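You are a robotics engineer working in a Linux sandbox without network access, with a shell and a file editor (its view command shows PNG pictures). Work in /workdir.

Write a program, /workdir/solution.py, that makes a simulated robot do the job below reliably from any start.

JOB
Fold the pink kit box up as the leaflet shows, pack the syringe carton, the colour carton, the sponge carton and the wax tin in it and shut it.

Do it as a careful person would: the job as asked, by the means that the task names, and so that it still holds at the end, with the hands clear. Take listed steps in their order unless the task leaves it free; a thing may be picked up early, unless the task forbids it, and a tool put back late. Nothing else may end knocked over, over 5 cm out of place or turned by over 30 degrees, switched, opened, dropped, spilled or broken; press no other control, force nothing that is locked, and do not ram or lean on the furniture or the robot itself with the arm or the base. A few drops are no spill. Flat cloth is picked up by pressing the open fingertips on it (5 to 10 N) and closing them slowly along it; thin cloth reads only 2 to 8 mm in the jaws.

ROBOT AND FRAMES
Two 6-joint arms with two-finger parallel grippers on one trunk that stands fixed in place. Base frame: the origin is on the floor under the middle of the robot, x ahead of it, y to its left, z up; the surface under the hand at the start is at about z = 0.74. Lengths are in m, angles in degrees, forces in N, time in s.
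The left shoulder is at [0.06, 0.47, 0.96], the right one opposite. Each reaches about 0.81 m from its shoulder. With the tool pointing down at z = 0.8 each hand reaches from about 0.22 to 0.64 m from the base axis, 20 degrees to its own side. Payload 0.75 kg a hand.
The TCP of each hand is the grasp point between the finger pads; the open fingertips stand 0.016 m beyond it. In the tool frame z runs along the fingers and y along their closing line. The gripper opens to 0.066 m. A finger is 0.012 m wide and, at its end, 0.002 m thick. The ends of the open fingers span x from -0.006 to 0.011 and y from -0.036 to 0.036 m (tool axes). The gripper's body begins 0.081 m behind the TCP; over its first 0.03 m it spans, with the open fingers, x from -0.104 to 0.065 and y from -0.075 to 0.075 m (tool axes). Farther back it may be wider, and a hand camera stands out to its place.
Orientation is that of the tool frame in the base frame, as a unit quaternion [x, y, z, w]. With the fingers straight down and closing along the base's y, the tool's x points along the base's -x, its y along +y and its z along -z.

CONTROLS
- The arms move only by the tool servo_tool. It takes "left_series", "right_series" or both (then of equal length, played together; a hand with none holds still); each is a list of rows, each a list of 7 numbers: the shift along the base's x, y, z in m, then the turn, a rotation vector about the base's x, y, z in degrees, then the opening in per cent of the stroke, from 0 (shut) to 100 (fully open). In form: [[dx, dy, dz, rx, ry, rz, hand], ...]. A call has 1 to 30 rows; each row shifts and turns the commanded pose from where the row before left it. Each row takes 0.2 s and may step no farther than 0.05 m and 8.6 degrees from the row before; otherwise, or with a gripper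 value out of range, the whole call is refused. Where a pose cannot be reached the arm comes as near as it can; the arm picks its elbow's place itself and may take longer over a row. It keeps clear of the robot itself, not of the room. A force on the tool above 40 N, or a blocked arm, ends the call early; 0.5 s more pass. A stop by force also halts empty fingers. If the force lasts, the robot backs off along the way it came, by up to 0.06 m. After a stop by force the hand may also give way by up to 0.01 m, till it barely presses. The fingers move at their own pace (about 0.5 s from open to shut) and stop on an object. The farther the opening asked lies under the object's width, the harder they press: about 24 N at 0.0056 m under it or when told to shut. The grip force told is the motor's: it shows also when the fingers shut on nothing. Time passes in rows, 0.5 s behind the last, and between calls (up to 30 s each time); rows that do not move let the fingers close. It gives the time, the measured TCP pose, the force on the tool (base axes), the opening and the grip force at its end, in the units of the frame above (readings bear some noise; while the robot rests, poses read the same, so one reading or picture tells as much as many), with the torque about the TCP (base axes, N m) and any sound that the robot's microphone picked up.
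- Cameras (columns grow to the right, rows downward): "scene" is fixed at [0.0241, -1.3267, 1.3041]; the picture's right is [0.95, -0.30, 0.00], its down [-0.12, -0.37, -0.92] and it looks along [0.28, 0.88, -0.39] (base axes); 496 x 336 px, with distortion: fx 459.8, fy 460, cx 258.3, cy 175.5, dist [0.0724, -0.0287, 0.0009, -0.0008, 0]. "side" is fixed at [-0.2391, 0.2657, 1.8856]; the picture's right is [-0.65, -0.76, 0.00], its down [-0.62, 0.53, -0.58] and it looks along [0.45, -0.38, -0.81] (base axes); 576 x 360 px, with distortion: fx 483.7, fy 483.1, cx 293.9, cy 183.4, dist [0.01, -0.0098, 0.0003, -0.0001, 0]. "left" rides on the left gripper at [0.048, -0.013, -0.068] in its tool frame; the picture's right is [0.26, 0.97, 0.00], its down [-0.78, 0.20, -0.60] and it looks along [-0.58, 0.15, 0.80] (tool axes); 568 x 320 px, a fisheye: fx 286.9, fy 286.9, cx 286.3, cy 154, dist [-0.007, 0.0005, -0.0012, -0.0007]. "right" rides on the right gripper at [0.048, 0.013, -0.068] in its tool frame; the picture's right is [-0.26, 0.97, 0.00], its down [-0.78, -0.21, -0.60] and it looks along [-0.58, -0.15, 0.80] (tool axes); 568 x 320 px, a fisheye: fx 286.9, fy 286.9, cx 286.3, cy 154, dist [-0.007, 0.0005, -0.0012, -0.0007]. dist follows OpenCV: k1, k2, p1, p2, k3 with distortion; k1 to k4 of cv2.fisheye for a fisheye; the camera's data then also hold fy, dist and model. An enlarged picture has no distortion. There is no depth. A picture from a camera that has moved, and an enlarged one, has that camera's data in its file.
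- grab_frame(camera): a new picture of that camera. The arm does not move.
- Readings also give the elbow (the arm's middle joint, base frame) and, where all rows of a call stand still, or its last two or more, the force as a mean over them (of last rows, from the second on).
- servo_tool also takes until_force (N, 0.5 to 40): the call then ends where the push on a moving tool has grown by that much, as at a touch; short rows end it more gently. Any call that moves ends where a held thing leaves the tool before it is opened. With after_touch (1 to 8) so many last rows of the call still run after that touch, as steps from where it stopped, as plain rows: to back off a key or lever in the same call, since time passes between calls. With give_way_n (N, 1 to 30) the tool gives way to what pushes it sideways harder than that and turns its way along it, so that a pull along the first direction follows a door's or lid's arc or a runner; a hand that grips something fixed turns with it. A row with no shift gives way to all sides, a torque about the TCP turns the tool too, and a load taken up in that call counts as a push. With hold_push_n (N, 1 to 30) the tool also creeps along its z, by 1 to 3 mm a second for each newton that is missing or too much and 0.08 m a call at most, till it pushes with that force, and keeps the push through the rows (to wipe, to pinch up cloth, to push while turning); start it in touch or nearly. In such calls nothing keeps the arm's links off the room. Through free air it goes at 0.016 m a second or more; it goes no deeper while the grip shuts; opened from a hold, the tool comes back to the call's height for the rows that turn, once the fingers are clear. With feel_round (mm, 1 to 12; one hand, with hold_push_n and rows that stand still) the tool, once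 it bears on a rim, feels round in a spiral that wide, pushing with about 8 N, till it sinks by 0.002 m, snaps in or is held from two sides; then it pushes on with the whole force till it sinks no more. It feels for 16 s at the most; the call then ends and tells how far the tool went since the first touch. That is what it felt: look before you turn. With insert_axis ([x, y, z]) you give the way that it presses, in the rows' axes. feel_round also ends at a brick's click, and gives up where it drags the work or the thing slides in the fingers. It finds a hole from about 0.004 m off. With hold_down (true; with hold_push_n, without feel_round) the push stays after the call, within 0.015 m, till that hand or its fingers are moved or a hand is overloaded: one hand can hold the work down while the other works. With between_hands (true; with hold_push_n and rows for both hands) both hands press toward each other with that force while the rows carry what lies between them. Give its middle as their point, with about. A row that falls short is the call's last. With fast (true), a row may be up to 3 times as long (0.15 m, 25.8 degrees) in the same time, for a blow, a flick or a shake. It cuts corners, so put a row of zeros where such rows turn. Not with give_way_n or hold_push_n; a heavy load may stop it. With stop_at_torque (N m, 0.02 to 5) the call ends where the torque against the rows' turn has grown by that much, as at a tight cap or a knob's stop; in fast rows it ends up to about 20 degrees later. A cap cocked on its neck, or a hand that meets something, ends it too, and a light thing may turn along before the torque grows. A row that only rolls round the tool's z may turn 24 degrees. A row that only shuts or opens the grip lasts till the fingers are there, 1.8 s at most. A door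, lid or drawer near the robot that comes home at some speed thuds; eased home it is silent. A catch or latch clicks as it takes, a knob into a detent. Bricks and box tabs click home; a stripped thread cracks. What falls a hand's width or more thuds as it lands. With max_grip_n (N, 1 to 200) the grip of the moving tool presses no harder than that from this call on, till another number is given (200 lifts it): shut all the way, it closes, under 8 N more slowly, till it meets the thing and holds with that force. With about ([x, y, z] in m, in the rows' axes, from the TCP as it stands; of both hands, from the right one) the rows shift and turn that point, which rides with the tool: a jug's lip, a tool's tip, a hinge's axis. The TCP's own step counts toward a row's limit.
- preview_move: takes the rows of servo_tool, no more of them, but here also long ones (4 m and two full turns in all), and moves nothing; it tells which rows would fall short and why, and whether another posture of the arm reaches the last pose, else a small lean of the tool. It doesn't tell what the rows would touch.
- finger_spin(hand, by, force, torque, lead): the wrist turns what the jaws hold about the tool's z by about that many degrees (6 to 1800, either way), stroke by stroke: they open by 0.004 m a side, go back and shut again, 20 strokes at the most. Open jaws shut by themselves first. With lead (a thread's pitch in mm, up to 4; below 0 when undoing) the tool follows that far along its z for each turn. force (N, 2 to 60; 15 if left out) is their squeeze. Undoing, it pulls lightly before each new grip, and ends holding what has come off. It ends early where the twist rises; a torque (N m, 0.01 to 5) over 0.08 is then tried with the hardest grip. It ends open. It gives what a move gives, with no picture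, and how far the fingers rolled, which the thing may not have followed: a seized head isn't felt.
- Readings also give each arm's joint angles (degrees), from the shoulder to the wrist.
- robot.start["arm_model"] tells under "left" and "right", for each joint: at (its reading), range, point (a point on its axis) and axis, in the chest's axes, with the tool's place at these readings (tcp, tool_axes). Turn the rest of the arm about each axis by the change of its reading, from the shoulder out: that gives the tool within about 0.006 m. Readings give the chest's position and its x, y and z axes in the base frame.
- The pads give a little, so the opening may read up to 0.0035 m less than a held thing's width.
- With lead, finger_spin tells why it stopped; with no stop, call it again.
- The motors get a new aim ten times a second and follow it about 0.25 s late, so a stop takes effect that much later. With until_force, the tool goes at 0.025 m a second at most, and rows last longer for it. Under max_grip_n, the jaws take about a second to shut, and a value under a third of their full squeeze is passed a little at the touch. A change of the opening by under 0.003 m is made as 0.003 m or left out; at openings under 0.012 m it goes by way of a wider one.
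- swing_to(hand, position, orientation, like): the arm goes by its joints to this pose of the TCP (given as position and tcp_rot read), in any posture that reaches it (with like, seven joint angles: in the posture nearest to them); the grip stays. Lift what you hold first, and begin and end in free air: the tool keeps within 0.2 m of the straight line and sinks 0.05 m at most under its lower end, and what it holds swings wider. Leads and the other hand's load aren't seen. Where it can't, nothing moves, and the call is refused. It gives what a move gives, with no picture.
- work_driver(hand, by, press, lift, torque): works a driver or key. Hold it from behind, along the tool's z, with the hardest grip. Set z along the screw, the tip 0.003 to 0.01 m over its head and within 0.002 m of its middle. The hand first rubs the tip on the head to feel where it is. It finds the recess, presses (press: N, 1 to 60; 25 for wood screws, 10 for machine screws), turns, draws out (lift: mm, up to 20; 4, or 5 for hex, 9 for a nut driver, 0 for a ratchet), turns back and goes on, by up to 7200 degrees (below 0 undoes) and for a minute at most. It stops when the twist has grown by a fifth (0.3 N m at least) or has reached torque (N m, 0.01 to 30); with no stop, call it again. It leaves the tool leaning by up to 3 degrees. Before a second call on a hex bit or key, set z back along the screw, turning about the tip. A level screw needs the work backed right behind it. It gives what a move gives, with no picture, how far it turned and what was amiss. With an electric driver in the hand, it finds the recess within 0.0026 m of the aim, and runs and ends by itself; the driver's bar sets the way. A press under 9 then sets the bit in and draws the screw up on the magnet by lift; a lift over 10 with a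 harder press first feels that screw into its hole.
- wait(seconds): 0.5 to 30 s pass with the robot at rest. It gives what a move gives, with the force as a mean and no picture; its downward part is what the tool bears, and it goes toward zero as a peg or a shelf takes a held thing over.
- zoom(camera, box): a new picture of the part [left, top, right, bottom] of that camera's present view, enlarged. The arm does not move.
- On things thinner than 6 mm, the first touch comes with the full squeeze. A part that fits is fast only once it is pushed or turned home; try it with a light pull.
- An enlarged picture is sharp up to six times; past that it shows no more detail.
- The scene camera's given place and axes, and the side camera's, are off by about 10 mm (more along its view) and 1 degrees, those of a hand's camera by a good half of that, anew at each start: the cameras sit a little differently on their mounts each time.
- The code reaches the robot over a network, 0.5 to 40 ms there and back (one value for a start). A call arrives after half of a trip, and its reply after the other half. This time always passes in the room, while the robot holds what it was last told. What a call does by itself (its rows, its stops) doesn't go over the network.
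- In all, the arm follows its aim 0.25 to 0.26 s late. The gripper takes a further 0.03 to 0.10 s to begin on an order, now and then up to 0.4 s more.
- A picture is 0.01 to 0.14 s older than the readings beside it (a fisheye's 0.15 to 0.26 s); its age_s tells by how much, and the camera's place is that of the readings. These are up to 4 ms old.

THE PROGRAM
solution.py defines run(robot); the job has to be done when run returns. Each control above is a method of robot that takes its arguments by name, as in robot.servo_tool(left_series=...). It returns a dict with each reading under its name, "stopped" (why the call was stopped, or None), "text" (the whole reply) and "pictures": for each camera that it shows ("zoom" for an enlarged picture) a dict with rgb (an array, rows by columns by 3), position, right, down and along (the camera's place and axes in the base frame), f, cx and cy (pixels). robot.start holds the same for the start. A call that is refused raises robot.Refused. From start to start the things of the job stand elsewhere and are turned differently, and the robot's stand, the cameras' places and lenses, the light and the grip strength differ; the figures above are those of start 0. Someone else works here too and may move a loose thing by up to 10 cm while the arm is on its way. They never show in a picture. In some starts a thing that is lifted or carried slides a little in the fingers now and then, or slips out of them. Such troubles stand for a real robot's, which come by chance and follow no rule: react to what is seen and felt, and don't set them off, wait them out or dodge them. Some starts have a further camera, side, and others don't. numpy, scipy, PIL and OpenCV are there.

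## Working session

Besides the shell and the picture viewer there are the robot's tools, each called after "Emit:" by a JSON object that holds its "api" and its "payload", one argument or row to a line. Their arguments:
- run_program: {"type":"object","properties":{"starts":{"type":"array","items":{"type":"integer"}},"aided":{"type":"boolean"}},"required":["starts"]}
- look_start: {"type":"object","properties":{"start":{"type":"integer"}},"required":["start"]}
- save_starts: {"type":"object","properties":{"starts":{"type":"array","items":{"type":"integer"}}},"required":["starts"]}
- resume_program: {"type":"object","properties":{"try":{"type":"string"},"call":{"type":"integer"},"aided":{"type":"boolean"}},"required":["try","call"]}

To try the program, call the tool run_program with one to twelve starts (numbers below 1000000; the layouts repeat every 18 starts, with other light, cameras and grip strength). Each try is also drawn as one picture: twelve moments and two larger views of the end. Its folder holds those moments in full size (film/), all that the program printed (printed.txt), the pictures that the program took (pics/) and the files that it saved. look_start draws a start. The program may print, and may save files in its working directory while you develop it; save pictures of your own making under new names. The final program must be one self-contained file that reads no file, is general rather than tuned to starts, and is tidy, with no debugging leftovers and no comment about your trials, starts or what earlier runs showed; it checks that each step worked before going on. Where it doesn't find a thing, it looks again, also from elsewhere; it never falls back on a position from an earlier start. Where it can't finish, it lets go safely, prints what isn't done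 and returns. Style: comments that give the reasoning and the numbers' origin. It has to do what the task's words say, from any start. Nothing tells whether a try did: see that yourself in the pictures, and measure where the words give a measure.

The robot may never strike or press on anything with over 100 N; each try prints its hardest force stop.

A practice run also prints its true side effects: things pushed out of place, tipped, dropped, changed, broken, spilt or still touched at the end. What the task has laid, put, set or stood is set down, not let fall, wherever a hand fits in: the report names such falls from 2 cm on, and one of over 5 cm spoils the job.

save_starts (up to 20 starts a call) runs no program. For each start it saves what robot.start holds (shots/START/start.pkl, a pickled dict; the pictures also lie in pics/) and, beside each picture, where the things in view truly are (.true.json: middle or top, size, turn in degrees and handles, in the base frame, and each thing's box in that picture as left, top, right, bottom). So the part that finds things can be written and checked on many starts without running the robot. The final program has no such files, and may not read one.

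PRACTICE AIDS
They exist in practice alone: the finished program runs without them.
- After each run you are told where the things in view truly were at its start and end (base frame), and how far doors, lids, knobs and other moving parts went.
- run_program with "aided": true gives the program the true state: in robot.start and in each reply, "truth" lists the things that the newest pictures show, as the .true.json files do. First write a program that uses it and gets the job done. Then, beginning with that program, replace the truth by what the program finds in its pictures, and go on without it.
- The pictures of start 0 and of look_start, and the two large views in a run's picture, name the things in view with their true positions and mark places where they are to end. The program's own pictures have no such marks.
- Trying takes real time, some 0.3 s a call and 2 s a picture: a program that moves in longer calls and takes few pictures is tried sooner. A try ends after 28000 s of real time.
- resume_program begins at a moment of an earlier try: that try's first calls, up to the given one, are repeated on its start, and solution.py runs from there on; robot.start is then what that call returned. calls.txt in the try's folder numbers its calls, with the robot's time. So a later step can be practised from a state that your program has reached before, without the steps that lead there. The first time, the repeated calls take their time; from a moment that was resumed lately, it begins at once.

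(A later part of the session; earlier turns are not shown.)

```bash
cd /workdir/dev; cat base.py arm.py
```

```text
import numpy as np, cv2, pickle, time
from scipy.spatial.transform import Rotation as Rot
from scipy.optimize import least_squares

SIGN={'left':-1.0,'right':1.0}
def rot(axis,deg):
    a=np.radians(deg);c,s=np.cos(a),np.sin(a)
    if axis=='x':return np.array([[1,0,0],[0,c,-s],[0,s,c]])
    if axis=='y':return np.array([[c,0,s],[0,1,0],[-s,0,c]])
    return np.array([[c,-s,0],[s,c,0],[0,0,1]])
def T(R=None,p=None):
    M=np.eye(4)
    if R is not None:M[:3,:3]=R
    if p is not None:M[:3,3]=p
    return M
def inv(M):return T(M[:3,:3].T,-M[:3,:3].T@M[:3,3])
def app(M,P):return np.asarray(P)@M[:3,:3].T+M[:3,3]
def twist(x):return T(Rot.from_rotvec(x[3:6]).as_matrix(),x[:3])
def untwist(M):return np.r_[M[:3,3],Rot.from_matrix(M[:3,:3]).as_rotvec()]
DOWN=np.diag([-1.,1,-1])
def down(yaw=0,pitch=0,roll=0):
    return rot('z',yaw)@rot('y',pitch)@rot('x',roll)@DOWN
def links(h,q):
    s=SIGN[h]
    A=T(rot('z',s*q[0]),[0.06,-s*0.47,0.96])
    B=A@T(rot('y',q[1]))
    C=B@T(rot('y',q[2]),[0.0596,0,0.3])
    D=C@T(rot('z',s*q[3]),[0,0,0.2])
    E=D@T(rot('y',q[4]),[0,0,0.1])
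    F=E@T(rot('z',s*q[5]),[0,0,0.1997])
    return A,B,C,D,E,F
def fk(h,q):return links(h,q)[-1]
LIM=np.array([[-175,175],[-104,70],[2,178],[-175,175],[-105,126],[-175,175]],float)
def ik(h,M,flip=False):
    s=SIGN[h];w=M[:3,3]-0.1997*M[:3,2]-[0.06,-s*0.47,0.96]
    head=np.degrees(np.arctan2(w[1],w[0]));r=np.hypot(w[0],w[1]);d=np.linalg.norm(w)
    L1=np.hypot(0.0596,0.3);o=np.degrees(np.arctan2(0.0596,0.3))
    c=(d*d-L1*L1-0.09)/(2*L1*0.3)
    if abs(c)>1:return None
    e=np.arccos(c);a=np.arctan2(r,w[2])-np.arctan2(0.3*np.sin(e),L1+0.3*np.cos(e))
    q2=np.degrees(a)-o;q3=np.degrees(e)+o
    W=(rot('z',head)@rot('y',q2+q3)).T@M[:3,:3]
    q5=np.degrees(np.arccos(np.clip(W[2,2],-1,1)));q4=np.degrees(np.arctan2(W[1,2],W[0,2]));q6=np.degrees(np.arctan2(W[2,1],-W[2,0]))
    if flip:q5=-q5;q4=(q4+360)%360-180;q6=(q6+360)%360-180
    return np.array([s*head,q2,q3,s*q4,q5,s*q6])
def margin(h,M):
    q=ik(h,M)
    return -99 if q is None else min((q-LIM[:,0]).min(),(LIM[:,1]-q).min())
def joints(r,h):return np.array(r[h+'_joint angles'])[[0,1,3,4,5,6]]
def pose(r,h):return T(Rot.from_quat(r[h+'_tcp_rot']).as_matrix(),r[h+'_position'])
def campose(p):
    R=np.column_stack([p['right'],p['down'],p['along']]);u,_,v=np.linalg.svd(R)
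    return T(u@v,p['position'])
def project(p,X):
    """camera-frame points -> pixels"""
    X=np.asarray(X,float);z=np.maximum(X[...,2],1e-4);x,y=X[...,0]/z,X[...,1]/z
    m=p.get('model')
    if m=='fisheye':
        rr=np.hypot(X[...,0],X[...,1])+1e-12;t=np.arctan2(rr,X[...,2]);k=p['dist'];t2=t*t
        s=t*(1+t2*(k[0]+t2*(k[1]+t2*(k[2]+t2*k[3]))))/rr;x,y=X[...,0]*s,X[...,1]*s
    elif m=='radial':
        k=p['dist'];r2=np.minimum(x*x+y*y,1.0);s=1+r2*(k[0]+r2*(k[1]+r2*k[4]))
        x,y=x*s+2*k[2]*x*y+k[3]*(r2+2*x*x),y*s+k[2]*(r2+2*y*y)+2*k[3]*x*y
    return np.stack([p['f']*x+p['cx'],p.get('fy',p['f'])*y+p['cy']],-1)
def rays(p,uv):
    uv=np.asarray(uv,float);x=(uv[...,0]-p['cx'])/p['f'];y=(uv[...,1]-p['cy'])/p.get('fy',p['f'])
    m=p.get('model')
    if m=='fisheye':
        td=np.hypot(x,y)+1e-12;t=td.copy();k=p['dist']
        for _ in range(6):t2=t*t;t=td/(1+t2*(k[0]+t2*(k[1]+t2*(k[2]+t2*k[3]))))
        return np.stack([x/td*np.sin(t),y/td*np.sin(t),np.cos(t)],-1)
    if m=='radial':
        k=p['dist'];x0,y0=x,y
        for _ in range(8):
            r2=x*x+y*y;s=1+r2*(k[0]+r2*(k[1]+r2*k[4]))
            x,y=(x0-2*k[2]*x*y-k[3]*(r2+2*x*x))/s,(y0-k[2]*(r2+2*y*y)-2*k[3]*x*y)/s
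    d=np.stack([x,y,np.ones_like(x)],-1);return d/np.linalg.norm(d,axis=-1,keepdims=True)
def jac(h,q,point=np.zeros(3)):
    L=links(h,q);p=app(L[-1],point);s=SIGN[h]
    ax=[s*L[0][:3,2],L[1][:3,1],L[2][:3,1],s*L[3][:3,2],L[4][:3,1],s*L[5][:3,2]]
    return np.array([np.r_[np.cross(a,p-M[:3,3]),a] for a,M in zip(ax,L)]).T
MM=1e-3
STIFF=np.array([1.6,4.0,3.6,0.75,1.2,0.2])
BAND=np.array([0.37,0.8,0.33,0.22,0.18,0.33])
def hand(tip,yaw=0,lean=0,toward=0,side=0,w=0.0):
    """tool pose from the tip point (mm). yaw: heading of the camera's view; the hand leans by lean towards heading toward. side: +-1 = that finger's inner corner"""
    R=rot('z',toward)@rot('y',lean)@rot('z',-toward)@rot('z',yaw)@DOWN
    return T(R,np.array(tip)*MM-R@(TIP+[0,side*w*MM/2,0]))
def about(axis,deg,point):
    R=Rot.from_rotvec(np.array(axis,float)*np.radians(deg)).as_matrix();c=np.array(point)*MM
    return T(R,c-R@c)
def sh(*d):return T(None,np.array(d)*MM)
def split(h,M):
    z=-M[:3,2];ax=np.cross([0,0,1],z);n=np.linalg.norm(ax);lean=ax/(n+1e-12)*np.arctan2(n,z[2])
    Y=Rot.from_rotvec(-lean).as_matrix()@M[:3,:3]@DOWN;mid=SIGN[h]*np.radians(45)
    return np.r_[app(M,TIP),lean,(np.arctan2(Y[1,0],Y[0,0])-mid+np.pi)%(2*np.pi)-np.pi+mid]
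def join(x):
    R=Rot.from_rotvec(x[3:6]).as_matrix()@rot('z',np.degrees(x[6]))@DOWN
    return T(R,x[:3]-R@TIP)
class Arm:
    def __init__(s,h,r):
        s.h=h;s.e=np.zeros(6);s.r=r;s.cmd=pose(r,h);s.lag=np.zeros(6);s.goal=s.cmd.copy();s.k=1;s.g=r[h+'_gripper_width']*1000;s.HE=None;s.F=np.zeros(3);s.side=0
    @property
    def q(s):return ik(s.h,pose(s.r,s.h))
    @property
    def true(s):return fk(s.h,s.q+s.e)
    @property
    def width(s):return s.r[s.h+'_gripper_width']
    @property
    def force(s):return np.array(s.r[s.h+'_wrist_force'])
    def dense(s,poses,grips,step,turn,fresh):
        a=split(s.h,s.true if fresh else s.goal);out=[];g0=s.g
        for M,g in zip(poses,grips):
            b=split(s.h,M);n=int(max(np.linalg.norm(b[:3]-a[:3])/step,np.degrees(np.linalg.norm(b[3:]-a[3:]))/turn,0.001)-1e-6)+1
            out+=[(join(a+(b-a)*k/n),g0+(g-g0)*k/n) for k in range(1,n+1)];a=b;g0=g
        return out
    def rows(s,path,fresh,F=None):
        q0=s.q if fresh else ik(s.h,s.goal)-s.e;rows=[];C=s.cmd;lag=s.lag;states=[]
        for i,(M,g) in enumerate(path):
            f=s.F if F is None else s.F+(F-s.F)*(i+1)/len(path);q=ik(s.h,M)
            if q is None:raise RuntimeError('unreachable')
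            q=q-s.e;lag=np.clip(lag+(q-q0)/0.06,-1,1);q0=q;N=fk(s.h,q+BAND*lag+jac(s.h,q,TIP+[0,s.side*min(g+3,66)/2000,0])[:3].T@f/STIFF)
            d=N[:3,3]-C[:3,3];w=Rot.from_matrix(N[:3,:3]@C[:3,:3].T).as_rotvec(degrees=True)
            k=min(1,0.049/(np.linalg.norm(d)+1e-9),8.5/(np.linalg.norm(w)+1e-9));d,w=d*k,w*k
            C=T(Rot.from_rotvec(w,degrees=True).as_matrix()@C[:3,:3],C[:3,3]+d)
            rows.append([*map(float,d),*map(float,w),float(np.clip(g/0.66,0,100))]);states.append((C,lag,M,g,f))
        return rows,states
    def learn(s):
        miss=s.q+s.e-ik(s.h,s.goal);c=ik(s.h,s.cmd)
        if c is not None:s.cmd=fk(s.h,c+miss*abs(s.lag)*max(1/s.k,0.6));s.k+=1
    def lost(s):s.cmd=pose(s.r,s.h);s.goal=s.true;s.lag=np.zeros(6);s.k=1;s.F=np.zeros(3)
class Bot:
    def __init__(s,robot):
        s.robot=robot;s.r=robot.start;s.out=open('out.txt','w');s.n=0;s.truth={};s.ang={};s.fixed=dict(robot.start['pictures'])
        s.arm={h:Arm(h,s.r) for h in SIGN};s.L,s.R=s.arm['left'],s.arm['right'];s.note(s.r);s.B=None
    def fingers(s):
        for h,a in s.arm.items():
            p=s.robot.start['pictures'][h];a.HE,n=fit_fingers(p,inv(pose(s.r,h))@campose(p),a.width)
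    def p(s,*a):print(s.n,*a,file=s.out,flush=True)
    def note(s,r):
        for t in r.get('truth',[]):s.truth[t['name'].replace('pink kit box ','')]=t
    def call(s,name,**kw):
        r=getattr(s.robot,name)(**kw);s.n+=1;s.note(r)
        if 'left_position' in r:
            s.r=r
            for a in s.arm.values():a.r=r
        return r
    def wait(s,t=0.5):s.call('wait',seconds=t)
    def at(s,a):return inv(s.B)@a.true
    def tip(s,a,side=0):return app(s.at(a),TIP+[0,side*a.width/2,0])*1000
    def move(s,a,poses,g=None,step=25,turn=6,free=False,fresh=False,world=False,tag='',quiet=False,other=None,push=None,**kw):
        def prep(a,poses,g):
            if isinstance(poses,np.ndarray) and poses.ndim==2:poses=[poses]
            gs=[a.g if g is None else g]*len(poses) if np.ndim(g)==0 else g
            if np.ndim(g)==0 and g is not None:a.g=g
            return a.dense([M if world else s.B@M for M in poses],gs,step*MM,turn,fresh)
        P={a:prep(a,poses,g)}
        if other:P[other[0]]=prep(*other)
        n=max(map(len,P.values()));plan={x:x.rows(p+[p[-1]]*(n-len(p)),fresh,s.B[:3,:3]@np.array(push,float) if push is not None and x is a else None) for x,p in P.items()}
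        for i in range(0,n,30):
            r=s.call('servo_tool',**{x.h+'_series':rows[i:i+30] for x,(rows,_) in plan.items()},**kw)
            for x,(_,st) in plan.items():x.cmd,x.lag,x.goal,x.g,x.F=st[min(i+30,n)-1]
            if r['stopped']:break
        extra=[k+':'+str(v)[:120] for k,v in r.items() if not k.startswith(('left_','right_','chest','text','truth','pictures','stopped','time_s')) and 'joints allow' not in k and 'stops so far' not in k]
        if any('out of reach' in x for x in extra):s.p(tag,extra);raise RuntimeError('reach')
        if free:s.wait()
        for x in plan:
            e=(app(x.true,TIP)-app(x.goal,TIP))@s.B[:3,:3]*1000
            if not quiet or r['stopped'] or extra:s.p(tag,x.h[0],'tip',np.round(s.tip(x),1),'err',np.round(e,1),'F',np.round(x.force@s.B[:3,:3]),'w %.1f'%(x.width*1000),'G',s.r[x.h+'_grip_force'],(r['stopped'] or '')[:70],*extra)
            if r['stopped'] or np.linalg.norm(e)>30:x.lost()
            elif free:x.learn()
        return r
    def exact(s,a,M,tol=1.0,n=3,**kw):
        s.move(a,M,free=True,fresh=True,quiet=True,**kw);M=a.goal
        for i in range(n):
            if np.linalg.norm(app(a.true,TIP)-app(M,TIP))<tol*MM:break
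            s.move(a,M,world=True,free=True,fresh=True,quiet=True)
        s.p('exact',a.h[0],np.round(s.tip(a),1),'err',np.round((app(a.true,TIP)-app(M,TIP))*1000,1))
    def g(s,a):return inv(s.B)@a.goal
    def grip(s,a,g,**kw):return s.move(a,[s.g(a)]*2,g=g,**kw)
    def snap(s,cam,box=None):
        q=s.call('grab_frame',camera=cam) if box is None else s.call('zoom',camera=cam,box=[float(b) for b in box])
        return list(q['pictures'].values())[0]
    def look(s,cam,centre,rad):
        p=s.fixed[cam];X=app(inv(campose(p)),centre);c=project(p,X);k=rad/np.linalg.norm(X)*p['f'];a=p['rgb'].shape[1]/p['rgb'].shape[0]
        return s.snap(cam,[max(0,c[0]-k*a),max(0,c[1]-k),min(p['rgb'].shape[1],c[0]+k*a),min(p['rgb'].shape[0],c[1]+k)])
    def angles(s):
        b=s.truth.get('pink kit box',{})
        return ' '.join('%s=%.1f'%(''.join(w[0] for w in n.split()),t['now']) for n,t in sorted(s.truth.items()) if 'now' in t and abs(t['now'])>0.5)+' %s %s t%s'%(b.get('centre'),b.get('yaw'),b.get('tilt'))
    def watch(s,at=(0,0,20),rad=0.1,cam='scene',tag=''):
        s.look(cam,app(s.B,np.array(at)*MM),rad);s.p(tag,'   watch',s.angles())
    def see(s,a,calib=False,free=(),tag=''):
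        s.wait();p=s.snap(a.h);s.ang.update({n:t['now'] for n,t in s.truth.items() if 'now' in t})
        M0=s.at(a);C,an,n=fit_box(p,M0@a.HE,s.ang,finger_mask(p,a.HE,a.width),free)
        M=C@inv(a.HE)
        if calib:a.e=ik(a.h,s.B@M)-a.q;a.goal=a.true
        cv2.imwrite('fit_%03d.png'%s.n,draw(p,C,an))
        s.p(tag,'   see',a.h[0],n,'tip',np.round(app(M,TIP)*1000,1),'d',np.round((app(M,TIP)-app(M0,TIP))*1000,1))
    def truebox(s):
        b=s.truth['pink kit box'];s.B=T(rot('z',b['yaw']-180),[*b['centre'][:2],0.74])
    def dump(s,name):
        s.p('STATE',name);pickle.dump(({h:{k:v for k,v in a.__dict__.items() if k!='r'} for h,a in s.arm.items()},s.B,s.ang,s.truth,{c:{**p,'rgb':p['rgb'][:,:,:1]*0} for c,p in s.fixed.items()},s.n),open(name+'.pkl','wb'))
    def load(s,path):
        A,s.B,s.ang,s.truth,s.fixed,s.n=pickle.load(open(path,'rb'))
        for h in A:s.arm[h].__dict__.update(A[h])
def run(robot):
    np.set_printoptions(suppress=True);main(Bot(robot))
```

```bash
cd /workdir/dev; cat vis.py comp.py ear.py front.py lid.py
```

```text
from scipy.ndimage import map_coordinates
TIP=np.array([0.0036,0,0.016])
def finger_model(w):
    X=[];N=[];Tn=[]
    for s in(-1,1):
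        A=np.array([8.5,s*w*500,16]);B=np.array([-1.35,s*w*500,16]);A2=A+[0,s*2.1,0]
        a=np.array([0.2,s*0.44,-1]);b=np.array([-0.36,s*0.1,-1])
        for p,q,n in[(A2+a,A2+a*25,[0,s,0.3]),(A+(B-A)*0.15,A+(B-A)*0.85,[0,0,1]),(B+b,B+b*35,[-1,0,0])]:
            for k in np.linspace(0,1,12):X.append(p+(q-p)*k);N.append(n);Tn.append((q-p)/np.linalg.norm(q-p))
    return np.array(X)/1000,np.array(Tn),np.array(N,float)
def chan(p,name):
    if name not in p:
        a=p['rgb'].astype(np.float32)
        p[name]=cv2.GaussianBlur({'pink':lambda:a[...,0]-a[...,1],'dark':lambda:-a.mean(2)}[name](),(0,0),0.8)
    return p[name]
def search(p,name,X,Tn,N,rng,least):
    """X,Tn,N in the camera frame"""
    a=project(p,X);t=project(p,X+Tn*1e-4)-a;o=project(p,X+N*1e-4)-a
    n=np.c_[-t[:,1],t[:,0]];n/=np.linalg.norm(n,axis=1)[:,None]+1e-12;n*=np.sign((n*o).sum(1))[:,None]
    k=np.arange(-rng-3,rng+3.1,0.5);Q=a[:,None]+n[:,None]*k[None,:,None];H,W=p['rgb'].shape[:2]
    ok=(a[:,0]>4)&(a[:,0]<W-5)&(a[:,1]>4)&(a[:,1]<H-5)&(X[:,2]>0.01)
    pr=map_coordinates(chan(p,name),[Q[...,1],Q[...,0]],order=1,mode='nearest')
    g=(pr[:,:-4]-pr[:,4:]);j=(g*np.exp(-0.5*(k[2:-2]/rng)**2))[:,1:-1].argmax(1)+1;r=np.arange(len(j));y0,y1,y2=g[r,j-1],g[r,j],g[r,j+1]
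    off=k[j+2]+0.25*np.clip((y0-y2)/np.minimum(y0-2*y1+y2,-1e-6),-2,2);ok&=y1>least
    return ok,a+n*off[:,None],n
def fit_fingers(p,HE0,w):
    X,Tn,N=finger_model(w);y=np.zeros(6)
    for rng in(30,20,10,5,3):
        C=inv(HE0@twist(y));ok,q,n=search(p,'dark',app(C,X),Tn@C[:3,:3].T,N@C[:3,:3].T,rng,15)
        s=least_squares(lambda y:np.r_[((project(p,app(inv(HE0@twist(y)),X[ok]))-q[ok])*n[ok]).sum(1),y*100],y,loss='cauchy',f_scale=rng/6);y=s.x
    return HE0@twist(y),int((abs(s.fun[:-6])<0.5).sum())
def finger_mask(p,HE,w,grow=4):
    m=np.zeros(p['rgb'].shape[:2],np.uint8);C=inv(HE)
    for s in(-1,1):
        secs=[]
        for hgt,xa,xb in((0,8.5,-1.35),(40,17,-16),(52,28,-20),(62,30,-24),(80,24,-26)):
            secs.append([[x,s*(w*500+y),16-hgt] for x in(xa,xb) for y in(0,2.1+0.44*min(hgt,58))])
        secs=np.array(secs)/1000
        for a,b in zip(secs[:-1],secs[1:]):
            for k in np.arange(0,1,0.25):
                P=np.r_[a+(b-a)*k,a+(b-a)*(k+0.25)]
                cv2.fillConvexPoly(m,cv2.convexHull(np.clip(project(p,app(C,P)),-3000,3000).astype(np.int32)),1)
    return cv2.dilate(m,np.ones((2*grow+1,2*grow+1),np.uint8))
TH=0.003
def _half(pts,s):return np.array(pts,float)*[s,1]/1000
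def _both(pts):a=np.array(pts,float);return np.r_[a,(a*[-1,1])[::-1]]/1000
# name: parent, hinge point, outward direction, outline
PANELS={'base':(None,None,None,_both([(91.6,76.6),(91.6,-76.6)]))}
for nm,s in(('left',1),('right',-1)):
    PANELS[nm+' side']=('base',(s*91.6,0),(s,0),_half([(91.6,73.3),(138.3,73.3),(138.3,-73.3),(91.6,-73.3)],s))
    PANELS[nm+' front ear']=(nm+' side',(s*115,73.3),(0,1),_half([(94.6,73.3),(94.6,132.3),(126.2,132.3),(136.4,112.5),(136.4,73.3)],s))
    PANELS[nm+' back ear']=(nm+' side',(s*115,-73.3),(0,-1),_half([(94.6,-73.3),(94.6,-126.6),(126.7,-126.6),(136.5,-106.4),(136.5,-73.3)],s))
PANELS['front wall']=('base',(0,76.6),(0,1),_both([(92.7,123.7),(92.7,81.5),(91.6,76.6)]))
PANELS['wall top']=('front wall',(0,123.7),(0,1),_both([(88.3,130.4),(88.7,123.7)]))
PANELS['inner wall']=('wall top',(0,130.4),(0,1),_both([(33,174.4),(34.5,177.4),(65.9,177.4),(67.3,174.4),(85.4,174.4),(88.3,130.4)]))
PANELS['back wall']=('base',(0,-76.6),(0,-1),_both([(91.6,-76.6),(91.6,-123.6)]))
PANELS['lid']=('back wall',(0,-123.6),(0,-1),_both([(87.9,-123.6),(87.9,-266.9)]))
for nm,s in(('left',1),('right',-1)):
    PANELS[nm+' lid wing']=('lid',(s*87,-195),(s,0),_half([(87.9,-128.8),(95,-130.4),(103.9,-136.3),(114.9,-149.8),(126.4,-171.3),(126.4,-243.8),(87.9,-258.9)],s))
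PANELS['lid flap']=('lid',(0,-266.9),(0,-1),_both([(82.3,-266.9),(70.9,-304.4)]))
HINGES=[n for n in PANELS if n!='base']
def frames(ang):
    F={'base':np.eye(4)}
    for n in HINGES:
        par,pt,d,_=PANELS[n];c=np.array([pt[0]/1000,pt[1]/1000,TH/2]);R=Rot.from_rotvec(np.radians(ang.get(n,0))*np.array([d[1],-d[0],0.])).as_matrix()
        F[n]=F[par]@T(R,c-R@c)
    return F
def inside(poly,P):
    a=poly[None];b=np.roll(poly,-1,0)[None];P=P[:,None]
    c=((a[...,1]>P[...,1])!=(b[...,1]>P[...,1]))&(P[...,0]<(b[...,0]-a[...,0])*(P[...,1]-a[...,1])/(b[...,1]-a[...,1]+1e-15)+a[...,0])
    return c.sum(1)%2==1
def edge_samples(ds=0.003):
    out={}
    for n,(_,_,_,poly) in PANELS.items():
        loops=[poly]+([_half([(32,72.2),(32,67.6),(68.5,67.6),(68.5,72.2)],s) for s in(1,-1)] if n=='base' else[]);S=[]
        for li,L in enumerate(loops):
            sg=np.sign(np.sum(L[:,0]*np.roll(L[:,1],-1)-L[:,1]*np.roll(L[:,0],-1)))*(1 if li==0 else -1)
            for a,b in zip(L,np.roll(L,-1,0)):
                l=np.linalg.norm(b-a);k=int(l/ds);t=(b-a)/l
                for i in range(k):S.append([*(a+(b-a)*(i+0.5)/k),*t,sg*t[1],-sg*t[0]])
        S=np.array(S);fold=np.zeros(len(S),bool)
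        for m,(_,_,_,pm) in PANELS.items():
            if m!=n and(PANELS[m][0]==n or PANELS[n][0]==m):fold|=inside(pm,S[:,:2]+S[:,4:]*0.0006)
        out[n]=S[~fold]
    return out
EDGES=edge_samples()
def visible_edges(ang,eye,names=None):
    """eye in box frame -> panel index, local point, tangent, normal"""
    F=frames(ang);I=[];P=[];Tn=[];N=[];W=[];loc={n:app(inv(F[n]),eye) for n in PANELS}
    for i,n in enumerate(PANELS):
        if names and n not in names:continue
        S=EDGES[n];e=loc[n];z=TH if e[2]>TH/2 else 0;X=np.c_[S[:,:2],np.full(len(S),z)]
        keep=abs(e[2]-z)/np.linalg.norm(X-e,axis=1)>0.12
        I+=[i]*keep.sum();P.append(X[keep]);Tn.append(np.c_[S[keep,2:4],np.zeros(keep.sum())]);N.append(np.c_[S[keep,4:6],np.zeros(keep.sum())]);W.append(app(F[n],X[keep]))
    I=np.array(I,int);P,Tn,N,W=map(np.concatenate,(P,Tn,N,W));ok=np.ones(len(I),bool)
    for i,n in enumerate(PANELS):
        X=app(inv(F[n]),W);e=loc[n]
        for z in(0,TH):
            t=(z-X[:,2])/(e[2]-X[:,2]+1e-12);hit=(t>0.003)&(t<1)&(I!=i)&ok
            j=np.where(hit)[0];ok[j[inside(PANELS[n][3],(X[j]+(e-X[j])*t[j,None])[:,:2])]]=False
    return I[ok],P[ok],Tn[ok],N[ok]
def place(ang,I,P):
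    F=np.array(list(frames(ang).values()))[I];return np.einsum('nij,nj->ni',F[:,:3,:3],P)+F[:,:3,3],F[:,:3,:3]
def fit_box(p,C0,ang,mask=None,free=(),rngs=(20,12,6,3,3),sig=(0.01,3)):
    """C0: camera in box frame"""
    x=np.zeros(6+len(free));w=np.r_[[0.3/sig[0]]*3,[0.3/np.radians(sig[1])]*3,[0.3/10]*len(free)]
    def st(x):return C0@twist(x[:6]),{**ang,**{n:ang.get(n,0)+a for n,a in zip(free,x[6:])}}
    for rng in rngs:
        C,a=st(x);I,P,Tn,N=visible_edges(a,C[:3,3]);X,R=place(a,I,P);Ci=inv(C);R=Ci[:3,:3]@R
        ok,q,n=search(p,'pink',app(Ci,X),np.einsum('nij,nj->ni',R,Tn),np.einsum('nij,nj->ni',R,N),rng,10)
        if mask is not None:
            qi=np.clip(np.round(q).astype(int),0,np.array(mask.shape[::-1])-1);ok&=mask[qi[:,1],qi[:,0]]==0
        def f(x):
            C,a=st(x);Y=place(a,I[ok],P[ok])[0] if free else X[ok]
            return np.r_[((project(p,app(inv(C),Y))-q[ok])*n[ok]).sum(1),x*w]
        s=least_squares(f,x,loss='cauchy',f_scale=rng/6,x_scale='jac',max_nfev=15);x=s.x
    return *st(x),int((abs(s.fun[:ok.sum()])<0.7).sum())
def draw(p,C,ang):
    im=p['rgb'][...,::-1].copy();I,P,_,_=visible_edges(ang,C[:3,3])
    for a in project(p,app(inv(C),place(ang,I,P)[0])):
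        if abs(a).max()<2000:cv2.circle(im,(int(round(a[0])),int(round(a[1]))),0,(0,255,0),-1)
    return im
def cs(a):return np.array([np.cos(np.radians(a)),np.sin(np.radians(a))])
class Crease:
    def __init__(s,name,L,at,yaw,pt=None):
        _,p,d,_=PANELS[name];p=pt or p;s.name=name;s.L=L;s.d=np.array([*d,0.]);s.t=np.array([-d[1],d[0],0.])
        s.o=s.d*(s.d[:2]@p)+abs(s.t)*at;s.yaw=yaw;s.head=np.degrees(np.arctan2(-d[1],-d[0]))
        s.side=1 if (rot('z',yaw)@[0,1,0])@s.d<0 else -1
    def pose(s,d,al,w,z=3):return hand(s.o-s.d*d+[0,0,z],s.yaw,al,s.head,s.side,w)
    def edge(s,th):return s.L*cs(th)+1.5*cs(th-90)+[0,1.5]
    def width(s,d,al,th):
        N=np.array([-d,3.]);e=s.edge(th)-N;we=e@cs(al)-0.1*max(0,e@cs(al+90));n=cs(th-90)
        wt=(1.5+(np.array([0,1.5])-N)@n)/(cs(al)@n) if cs(al)@n>0.05 else 1e3
        return we if th<90+al-6 else wt
def logW(b,a,c,t=''):
    b.snap(a.h);m=np.array(b.r[a.h+'_moment'])@b.B[:3,:3];F=a.force@b.B[:3,:3]
    f=lambda x:np.round([(x-c.o)@c.d,x[2]],1)
    b.p(t,'th',b.truth[c.name]['now'],np.round(np.array(b.truth['pink kit box']['centre'])*1000).astype(int),'needle',f(b.tip(a,c.side)),'pen',f(b.tip(a,-c.side)),'F',np.round([F@c.d,F@c.t,F[2]]),'sh %.2f'%share(b,a,c),'w %.1f G %.1f'%(a.width*1e3,b.r[a.h+'_grip_force']),(b.r['stopped'] or '')[:20])
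def share(b,a,c):
    m=np.array(b.r[a.h+'_moment'])@b.B[:3,:3];F=a.force@b.B[:3,:3]
    return 0.5+(m@c.t+0.016*F@c.d)/max(F[2],8)/max(a.width,0.02)
def truepose(b):
    P=[];Q=[];F=frames({n:t['now'] for n,t in b.truth.items() if 'now' in t})
    for n in('left side','right side','front wall','back wall'):
        t=b.truth[n];P.append([*np.array(PANELS[n][1])/1000]);Q.append(t['pivot'][:2])
    P,Q=np.array(P),np.array(Q);q=Q-Q.mean(0);yaw=np.degrees(np.arctan2(np.sum(P[:,0]*q[:,1]-P[:,1]*q[:,0]),np.sum(P*q)))
    b.B=T(rot('z',yaw),[*Q.mean(0),0.74])
def sync(b):b.snap('side');b.snap('scene');truepose(b);b.ang={n:t['now'] for n,t in b.truth.items() if 'now' in t}

def plan(c,th0,end,amax=45):
    al=-2.6 if th0<4 else float(np.clip(th0-52,-1,20))
    d=max(x for x in np.arange(5,42,0.5) if c.width(x,al,th0)<61.2)
    N=np.array([-d,3.]);h=(c.edge(th0)-N)@cs(al+90);path=[(al,c.width(d,al,th0),th0)]
    if th0<4:amax=27
    for th in np.arange(th0+1,end+0.1):
        e=c.edge(th)-N;st=np.degrees(np.arctan2(e[1],e[0])-np.arcsin(min(1,h/np.linalg.norm(e))))
        if st>amax and th-amax<48:break
        al=min(amax,max(al,st,th-65),al+1)
        if e@cs(al)+0.1*(e@cs(al+90))<4:break
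        path.append((al,c.width(d,al,th),th))
    return d,np.array(path)
def thin(path,n):return path[np.round(np.linspace(0,len(path)-1,n)).astype(int)]


def compass(b,a,c,th0,end=170,wait=5,G=20):
    d,path=plan(c,th0,end);al,w0,_=path[0];flat=th0<4;Q=dict(quiet=True);a.side=c.side
    P=19 if flat else 12
    if flat:al=-3.0
    F=np.array([0,0,-P-2])-c.d*2;H=lambda lean:dict(hold_push_n=float(P*cs(lean)[0]),hold_down=True,quiet=True)
    b.p('compass',c.name,th0,'d',d,'to',np.round(path[-1]))
    b.move(a,c.pose(d,al,66,25+c.L*cs(th0)[1]),g=66,free=True,quiet=True,max_grip_n=200);b.see(a,False)
    if not flat:b.move(a,c.pose(d-4,al,66,9),quiet=True)
    b.exact(a,c.pose(d,al,66,7),1.5)
    b.move(a,[c.pose(d,al,66,z) for z in(5,3,3,3,3)],push=F,**Q)
    b.move(a,[c.pose(d,al,66,3)]*3,**H(0));logW(b,a,c,'press')
    if flat:
        for sg,n in((-1,5),(1,6)):
            for i in range(n):
                if (share(b,a,c)-0.7)*sg>0:break
                al+=0.5*sg;b.move(a,[c.pose(d,al,66,3)]*2,**H(0));logW(b,a,c,'level')
        b.move(a,[c.pose(d,al,66-k,3) for k in(1,2,3,4,5,5,5)],g=30,max_grip_n=12,**H(0));logW(b,a,c,'grip')
        a.g=30;go=thin(path,18);b.move(a,[c.pose(d,x+al+2.6,w,3) for x,w,_ in go],**H(15));logW(b,a,c,'top')
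    else:
        go=np.r_[[(al,66+(w0-66)*k/3,th0) for k in(1,2)],thin(path,min(36,len(path)//3+2))];k=np.searchsorted(go[:,0],30)
        for part,lean in((go[:k],10),(go[k:],42)):
            r=b.move(a,[c.pose(d,x,w,3) for x,w,_ in part],g=[max(0,w-1.5) for _,w,_ in part],max_grip_n=G,step=99,turn=8,**H(lean));logW(b,a,c,'%.0f/%.0f/%.0f'%tuple(part[-1]))
            if r['stopped']:break
    while wait>0:b.wait(min(wait,30));wait-=30;logW(b,a,c,'held')
    G0=b.g(a);w=a.width*1000;ws=np.linspace(w,66,int((66-w)/8)+3)[1:];out=lambda x,k=0:G0@sh(0,-c.side*(x-w)/2,-k)
    a.g=w;b.move(a,[out(x) for x in ws],g=list(ws),max_grip_n=200,push=a.F*0.4,**Q);logW(b,a,c,'open')
    a.k=1;b.move(a,[out(66,2),out(66,5)],push=[0,0,0],**Q);b.move(a,[out(66,50),c.pose(d,0,66,80)],free=True,quiet=True)
    sync(b);b.p(b.angles())
def wallpose(name,at,s,phi,yaw):
    _,p,d,_=PANELS[name];d=np.array([*d,0.]);o=d*(d[:2]@p)+abs(np.array([-d[1],d[0],0.]))*at
    return o,d
def carry(b,a,c,x,y,yaw):
    th=b.ang[c.name];phi=max(th,85);E=c.o+c.d*c.L*cs(th)[0]+[0,0,1.5+c.L*cs(th)[1]];ax=c.d*cs(phi)[0]+[0,0,cs(phi)[1]]
    P=lambda k:hand(E+ax*k,c.yaw,phi-90,c.head)
    b.move(a,P(25),g=36,free=True,quiet=True);b.exact(a,P(-20),2,step=12)
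    b.grip(a,0,max_grip_n=16,tag='carry');G=sh(0,0,1)@b.g(a);B1=T(rot('z',yaw),[x,y,0.74])
    b.B=B1;b.move(a,G,step=10,turn=3,free=True,quiet=True);b.exact(a,G,2)
    b.grip(a,30,max_grip_n=200,quiet=True);b.move(a,P(30),free=True,quiet=True);sync(b);b.p(b.angles())
def crease(b,a,c,target,top):
    end=min(top,10+(target+2)/0.632)
    for i in range(4):
        th=b.ang.get(c.name,0)
        if th>target-4:break
        compass(b,a,c,th,end,wait=5 if th<27 else 30)
def pin(b,a,at,yaw,lean,toward,P=22):
    H=lambda z:hand((*at,z),yaw,lean,toward);a.side=0
    b.move(a,H(70),g=0,free=True,quiet=True);b.move(a,H(10),free=True,quiet=True)
    b.move(a,[H(z) for z in(7,5,4,4,4,4)],push=[0,0,-P-2],quiet=True)
    b.move(a,[H(4)]*3,hold_push_n=float(P*cs(lean)[0]),hold_down=True,tag='pin')
def unpin(b,a):
    G=b.g(a);a.k=1;b.move(a,[G,sh(0,0,2)@G,sh(0,0,5)@G],push=[0,0,0],quiet=True);b.move(a,sh(0,0,80)@G,free=True,quiet=True)

def earpose(b,name,th,yaw,w,gap=0):
    par,pt,d,poly=PANELS[name];su=np.sign(pt[0]);F=frames({par:min(90,b.ang[par]+3),name:th})[name];s=abs(poly[:,1]).max()*1000-73.3-15
    E=app(F,np.array([su*102,pt[1]+d[1]*s,0])*MM);n=F[:3,2];E[2]=np.clip(E[2],0.011,0.014)
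    R=rot('y',-su*np.clip((th-70)*0.25,0,15))@hand((0,0,0),yaw,28,90*d[1])[:3,:3];side=np.sign(R[0,1]*su)
    C=np.array([[x,side*(w/2+y),16] for x in(-1.35,8.5) for y in(0,2.1)])*MM
    mid=C.mean(0);nh=np.r_[n[:2],0]/np.linalg.norm(n[:2])
    return T(R,E-R@mid-nh*(((C-mid)@R.T@n).max()+gap*MM))
def ear(b,a,name,yaw,end=138,wait=15):
    th0=b.ang.get(name,0);W=lambda th:float(np.clip(40-th*0.3,26,50));P=lambda th,gap=0:earpose(b,name,th,yaw,W(th),gap)
    b.move(a,sh(0,0,60)@P(th0,9),g=W(th0),free=True,quiet=True);b.see(a,False)
    b.move(a,P(th0,9),step=15,free=True,quiet=True)
    for ts in(np.linspace(th0,60,10),np.linspace(66,end,10)):
        b.move(a,[P(t) for t in ts],g=[W(t) for t in ts],tag='swept');b.snap(a.h);b.snap('side');b.p(b.angles())
    b.wait(wait)
    b.move(a,[P(t) for t in np.linspace(end,62,8)],quiet=True);b.move(a,sh(0,0,60)@P(62),quiet=True);sync(b);b.p(b.angles())
def st(b,t=''):
    b.snap('side');b.snap('left');A={n:x['now'] for n,x in b.truth.items() if 'now' in x}
    b.p(t,'a',[A.get(n) for n in('front wall','wall top','inner wall')],'ears',[round(A[n]) for n in('left front ear','right front ear','left side','right side')],b.truth['pink kit box']['centre'],b.truth['pink kit box'].get('tilt'),'R',np.round(b.R.force))
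def two(up,lo,u=0):
    d=np.array(lo,float)-up;w=np.linalg.norm(d);return hand((u,*up),0,np.degrees(np.arctan2(-d[1],d[0])),90,-1,w),w
def onwall(a1,x,s=34):return np.array([76.6,1.5])+47.1*cs(a1)+6.7*cs(a1+x/2)+s*cs(a1+x)+1.5*cs(a1+x-90)
def sl(b,t=''):
    b.snap('side');b.snap('scene');A={n:x['now'] for n,x in b.truth.items() if 'now' in x}
    q=app(inv(b.B),np.array(b.truth['lid']['pivot']))*1000;c=app(inv(b.B),np.array(b.truth['pink kit box']['centre']))*1000;A['back wall']=round(np.degrees(np.arctan2(q[2]-1.5,-q[1]+c[1]-76.6)))
    b.p(t,'a',[A.get(n) for n in('back wall','lid','lid flap','left lid wing','right lid wing','left back ear','right back ear')],b.truth['pink kit box']['centre'],b.truth['pink kit box'].get('tilt'),'L',np.round(b.L.force))
def lidpt(ab,al,s,off=1.5):
    p=np.array([76.6,1.5])+47*cs(ab)+s*cs(ab+al)+off*cs(ab+al-90);return np.array([-p[0],p[1]])
def flappose(ab,al,af,k):
    p=lidpt(ab,al,143.3,0)+k*cs(ab+al+af)*[-1,1];return hand((0,*p),0,min(45,ab+al+af-90),90)
def lid(b):
    R,L=b.R,b.L;af=b.ang['lid flap'];L.side=R.side=0
    H=lambda z:hand((0,61.5,z),0,45,90)
    b.move(L,H(80),g=0,free=True,quiet=True);b.see(L);b.exact(L,H(53));b.move(L,[H(z) for z in(51,49.5,49.5,49.5)],push=[0,-1,-14],tag='hold')
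    b.move(R,hand((0,-180,140),-90,20,-90),g=40,free=True,quiet=True)
    for n in('right back ear','left back ear'):ear(b,R,n,-90,152)
    b.move(R,hand((0,-200,140),0,0),free=True,quiet=True);b.dump('s1')
    lid2(b)
def lid2(b):
    R,L=b.R,b.L;af=b.ang['lid flap'];L.side=R.side=0
    b.move(R,flappose(0,0,af,60),g=36,free=True,quiet=True);b.exact(R,flappose(0,0,af,19),2,step=12)
    b.move(R,[b.g(R)]*7,g=0,max_grip_n=10,tag='grip')
    for t in(20,50):b.move(R,[flappose(x*0.88,x*0.12,af,19) for x in(t-15,t-7,t)],step=12,tag='lift');sl(b)
    b.wait(5);b.move(R,[flappose(x*0.92,x*0.08,af,19) for x in(40,30)],step=12,quiet=True)
    b.move(R,[b.g(R)]*3,g=36,max_grip_n=200,quiet=True);b.move(R,flappose(28,2,af,80),quiet=True);sl(b)
    b.move(R,[hand((0,-300,190),0,0),hand((0,-300,110),0,45,-90)],g=0,quiet=True);b.dump('s2')
    P=lambda ab,al,l,s=105:hand((0,*lidpt(ab,al,s,3)),0,l,-90)
    b.move(R,[hand((0,-300,45),0,55,-90),hand((0,-240,45),0,58,-90)],quiet=True)
    for x in((40,5,62,105),(60,8,65,70),(78,8,60,35),(96,8,50,15),(92,18,50,60),(90,30,50),(90,50,45),(89,68,42),(89,76,42),(89,82,42)):
        b.move(R,P(*x),step=10,tag='push')
        if x[0]==96:b.wait(20)
        sl(b)
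    b.watch((0,50,50),0.12,'side');b.dump('s3')
```

```bash
cd /workdir/dev; for f in e23 e27 e29 e31 e32 e33; do echo "## $f"; cat $f.py; done; cat o.sh mk.sh show.py mont.py
```

```text
## e23
def st(b,t=''):
    b.snap('side');b.snap('left');A={n:x['now'] for n,x in b.truth.items() if 'now' in x}
    b.p(t,'a',[A.get(n) for n in('front wall','wall top','inner wall')],'ears',[round(A[n]) for n in('left front ear','right front ear','left side','right side')],b.truth['pink kit box']['centre'],b.truth['pink kit box'].get('tilt'),'R',np.round(b.R.force),b.r.get('sound',''))
def main(b):
    b.load('/workdir/runs/033_start4/s2.pkl');R,L=b.R,b.L
    unpin(b,R);b.move(L,hand((0,200,130),-90,20,90),free=True,quiet=True)
    b.move(R,hand((0,-45,120),-90,0),free=True,quiet=True)
    carry(b,R,Crease('right side',46.7,0,-90),0.35,-0.06,0)
    b.move(R,hand((0,-120,130),0,20,-90),free=True,quiet=True)
    b.move(L,hand((0,160,110),0,0,90),free=True,quiet=True);b.see(L,True)
    compass(b,L,Crease('inner wall',47.9,0,0,(0,126.5)),0)
    P=lambda v,z,lean:hand((0,v,z),0,lean,90,1,66);L.side=1
    b.move(L,P(185,50,45),g=66,free=True,quiet=True);b.see(L,True)
    pin(b,R,(0,5),0,42,-90,26);sync(b);b.dump('s1')
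    b.exact(L,P(183,4,45))
    for v,z,l in[(170,4,45),(160,7,45),(140,22,45),(112,28,48)]+[(76.6+41*cs(a)[0]+1.5*cs(a)[1],1.5+41*cs(a)[1]-1.5*cs(a)[0],l) for a,l in((50,52),(65,56),(80,58),(92,58))]:
        b.move(L,P(v,z,l),step=6,tag='push');st(b)
    b.watch((0,70,40),0.15,'scene');b.wait(20);b.move(L,[b.g(L)]*2,tag='held');st(b)
    b.move(L,[P(100,36,55),P(125,30,50),P(170,70,45)],step=10,tag='back');st(b);b.dump('s2')
## e27
def main(b):
    b.load('/workdir/runs/034_start4/s2.pkl');R,L=b.R,b.L
    unpin(b,R);pin(b,R,(15,-30),0,42,-90,22);sync(b);L.side=-1
    S=[];U=48
    for a1,x,s,lean,w,f in[(30,16,38,50,15,0),(60,15,38,50,15,2),(80,18,38,50,25,3),(89,28,38,52,38,4),(89,45,38,54,48,5),(86,60,37,50,52,6)]:
        up=onwall(a1,x,s);S.append((*two(up,up+w*cs(-lean),U),f*cs(a1+x+90)))
    for a1,x,s,lo,f in[(83,78,35,(83,35),6),(83,95,34,(82,33),7),(84,110,33,(81,30),8),(86,125,33,(80,27),9),(88,140,33,(79,23),8),(90,153,33,(78,20),6),(90,167,33,(78,17),4),(90,180,33,(78,15.5),2)]:
        S.append((*two(onwall(a1,x,s),lo,U),(0,-f)))
    b.move(L,S[0][0],g=15,free=True,quiet=True)
    for i,(M,w,f) in enumerate(S[1:]):
        r=b.move(L,M,g=[w-1.5],step=6,turn=4,push=[0,*f],tag='roll',quiet=i<12)
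        if i%3==0:st(b)
    b.move(L,[b.g(L)]*6,g=0,max_grip_n=12,tag='pinch');st(b)
    unpin(b,R);b.dump('s1')
    P=lambda z:hand((-50,70.5,z),-90,30,180)
    b.move(R,hand((-60,-60,110),-90,30,180),free=True,quiet=True);b.see(R,True)
    b.move(R,P(75),free=True,quiet=True);b.see(R);st(b);b.exact(R,P(57));b.dump('s2')
    for z,f in((53,6),(52,12),(51,18),(50,24),(50,30)):
        b.move(R,[P(z)]*3,push=[0,0,-f],tag='press');st(b)
    b.watch((0,70,40),0.15,'side')
    b.move(R,[P(51),P(55),P(80)],push=[0,0,0],tag='up');st(b)
    b.move(L,[b.g(L)]*4,g=30,max_grip_n=200,push=[0,0,0],tag='open');st(b);b.watch((0,70,40),0.15,'side');b.dump('s3')
## e29
def main(b):
    b.load('/workdir/runs/039_start4/s2.pkl');R,L=b.R,b.L
    P=lambda z:hand((-50,69.5,z+4),90,20,180)
    b.move(R,P(62),free=True,quiet=True);b.exact(R,P(56));b.watch((0,70,60),0.15,'side')
    for z,f in((53,6),(52,12),(51,18),(50,24),(50,30)):
        b.move(R,[P(z)]*3,push=[0,0,-f],tag='press');st(b)
        if b.r['stopped']:break
    b.watch((0,70,40),0.15,'side')
    b.move(R,[P(51),P(55),P(80)],push=[0,0,0],tag='up');st(b)
    b.move(L,[b.g(L)]*4,g=30,max_grip_n=200,push=[0,0,0],tag='open');st(b);b.watch((0,70,40),0.15,'side');b.dump('s3')
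## e31
def main(b):
    c=np.array([0.43,-0.245,0.765])
    def z():
        for cam in('scene','side'):b.look(cam,c,0.07)
    b.load('/workdir/runs/042_start4/s1.pkl');R=b.R
    b.fixed={k:b.snap(k) for k in('scene','side')}
    z();b.call('servo_tool',right_series=[[0,0,0.01,0,0,0,100]]*5);b.wait();c[2]+=0.02;z();b.snap('right');b.p(b.angles())
## e32
def main(b):
    b.load('/workdir/runs/042_start4/s1.pkl');R,L=b.R,b.L
    R.e=pickle.load(open('/workdir/runs/034_start4/s2.pkl','rb'))[0]['right']['e'];R.goal=R.true
    crease(b,R,Crease('left lid wing',39,-205,90),95,168)
    b.move(R,hand((0,-240,110),0,0),g=66,free=True,quiet=True)
    crease(b,R,Crease('lid flap',37.5,0,0),95,170);b.dump('s1');lid(b)
## e33
def main(b):
    b.load('/workdir/runs/044_start4/s1.pkl');b.move(b.R,hand((0,-200,140),0,0),free=True,quiet=True);lid(b)
#!/bin/bash
d=$(ls -d /workdir/runs/* | tail -1); echo $d; sed -e 's/  */ /g' -e 's/\[ /[/g' -e 's/\. / /g' -e 's/\.\]/]/g' $d/out.txt | cut -c1-${2:-200} | sed -n "${1:-1,200}p"; tail -3 $d/printed.txt | cut -c1-200
#!/bin/bash
cd /workdir/dev; cat "$@" > ../solution.py
import sys,glob,os;sys.path.insert(0,'/workdir/dev')
from base import *;from mont import mont
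d=sorted(glob.glob('/workdir/runs/*'))[-1] if len(sys.argv)<6 else glob.glob('/workdir/runs/%03d*'%int(sys.argv[5]))[0]
what=sys.argv[1];cols=int(sys.argv[2]);sc=float(sys.argv[3]);sel=sys.argv[4] if len(sys.argv)>4 else ':'
fs=sorted(sum([glob.glob(d+'/'+w) for w in what.split(',')],[]),key=lambda f:''.join(c for c in f.split('/')[-1] if c.isdigit()))
fs=[f for f in fs if '/000_' not in f]
fs=[fs[int(i)] for i in sel.split(',') if int(i)<len(fs)] if ':' not in sel else eval('fs[%s]'%sel)
mont(fs,'/workdir/v/m.png',cols,sc,0.8);print(d,len(fs))
import sys,cv2,numpy as np
def mont(fs,out,cols=3,scale=1.0,gamma=1.0):
    ims=[cv2.imread(f) if isinstance(f,str) else f for f in fs]
    H=max(i.shape[0] for i in ims);W=max(i.shape[1] for i in ims)
    T=[]
    for f,i in zip(fs,ims):
        o=np.zeros((H,W,3),np.uint8);o[:i.shape[0],:i.shape[1]]=(255*(i/255.)**gamma).astype(np.uint8)
        if isinstance(f,str): cv2.putText(o,f.split('/')[-1][:-4],(3,14),0,0.5,(0,255,255),1)
        T.append(o)
    while len(T)%cols:T.append(np.zeros((H,W,3),np.uint8))
    g=np.vstack([np.hstack(T[i:i+cols]) for i in range(0,len(T),cols)])
    cv2.imwrite(out,cv2.resize(g,None,fx=scale,fy=scale,interpolation=cv2.INTER_AREA if scale<1 else cv2.INTER_CUBIC))
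if __name__=='__main__':
    mont(sys.argv[4:],'/workdir/v/m.png',int(sys.argv[1]),float(sys.argv[2]),float(sys.argv[3]))
```

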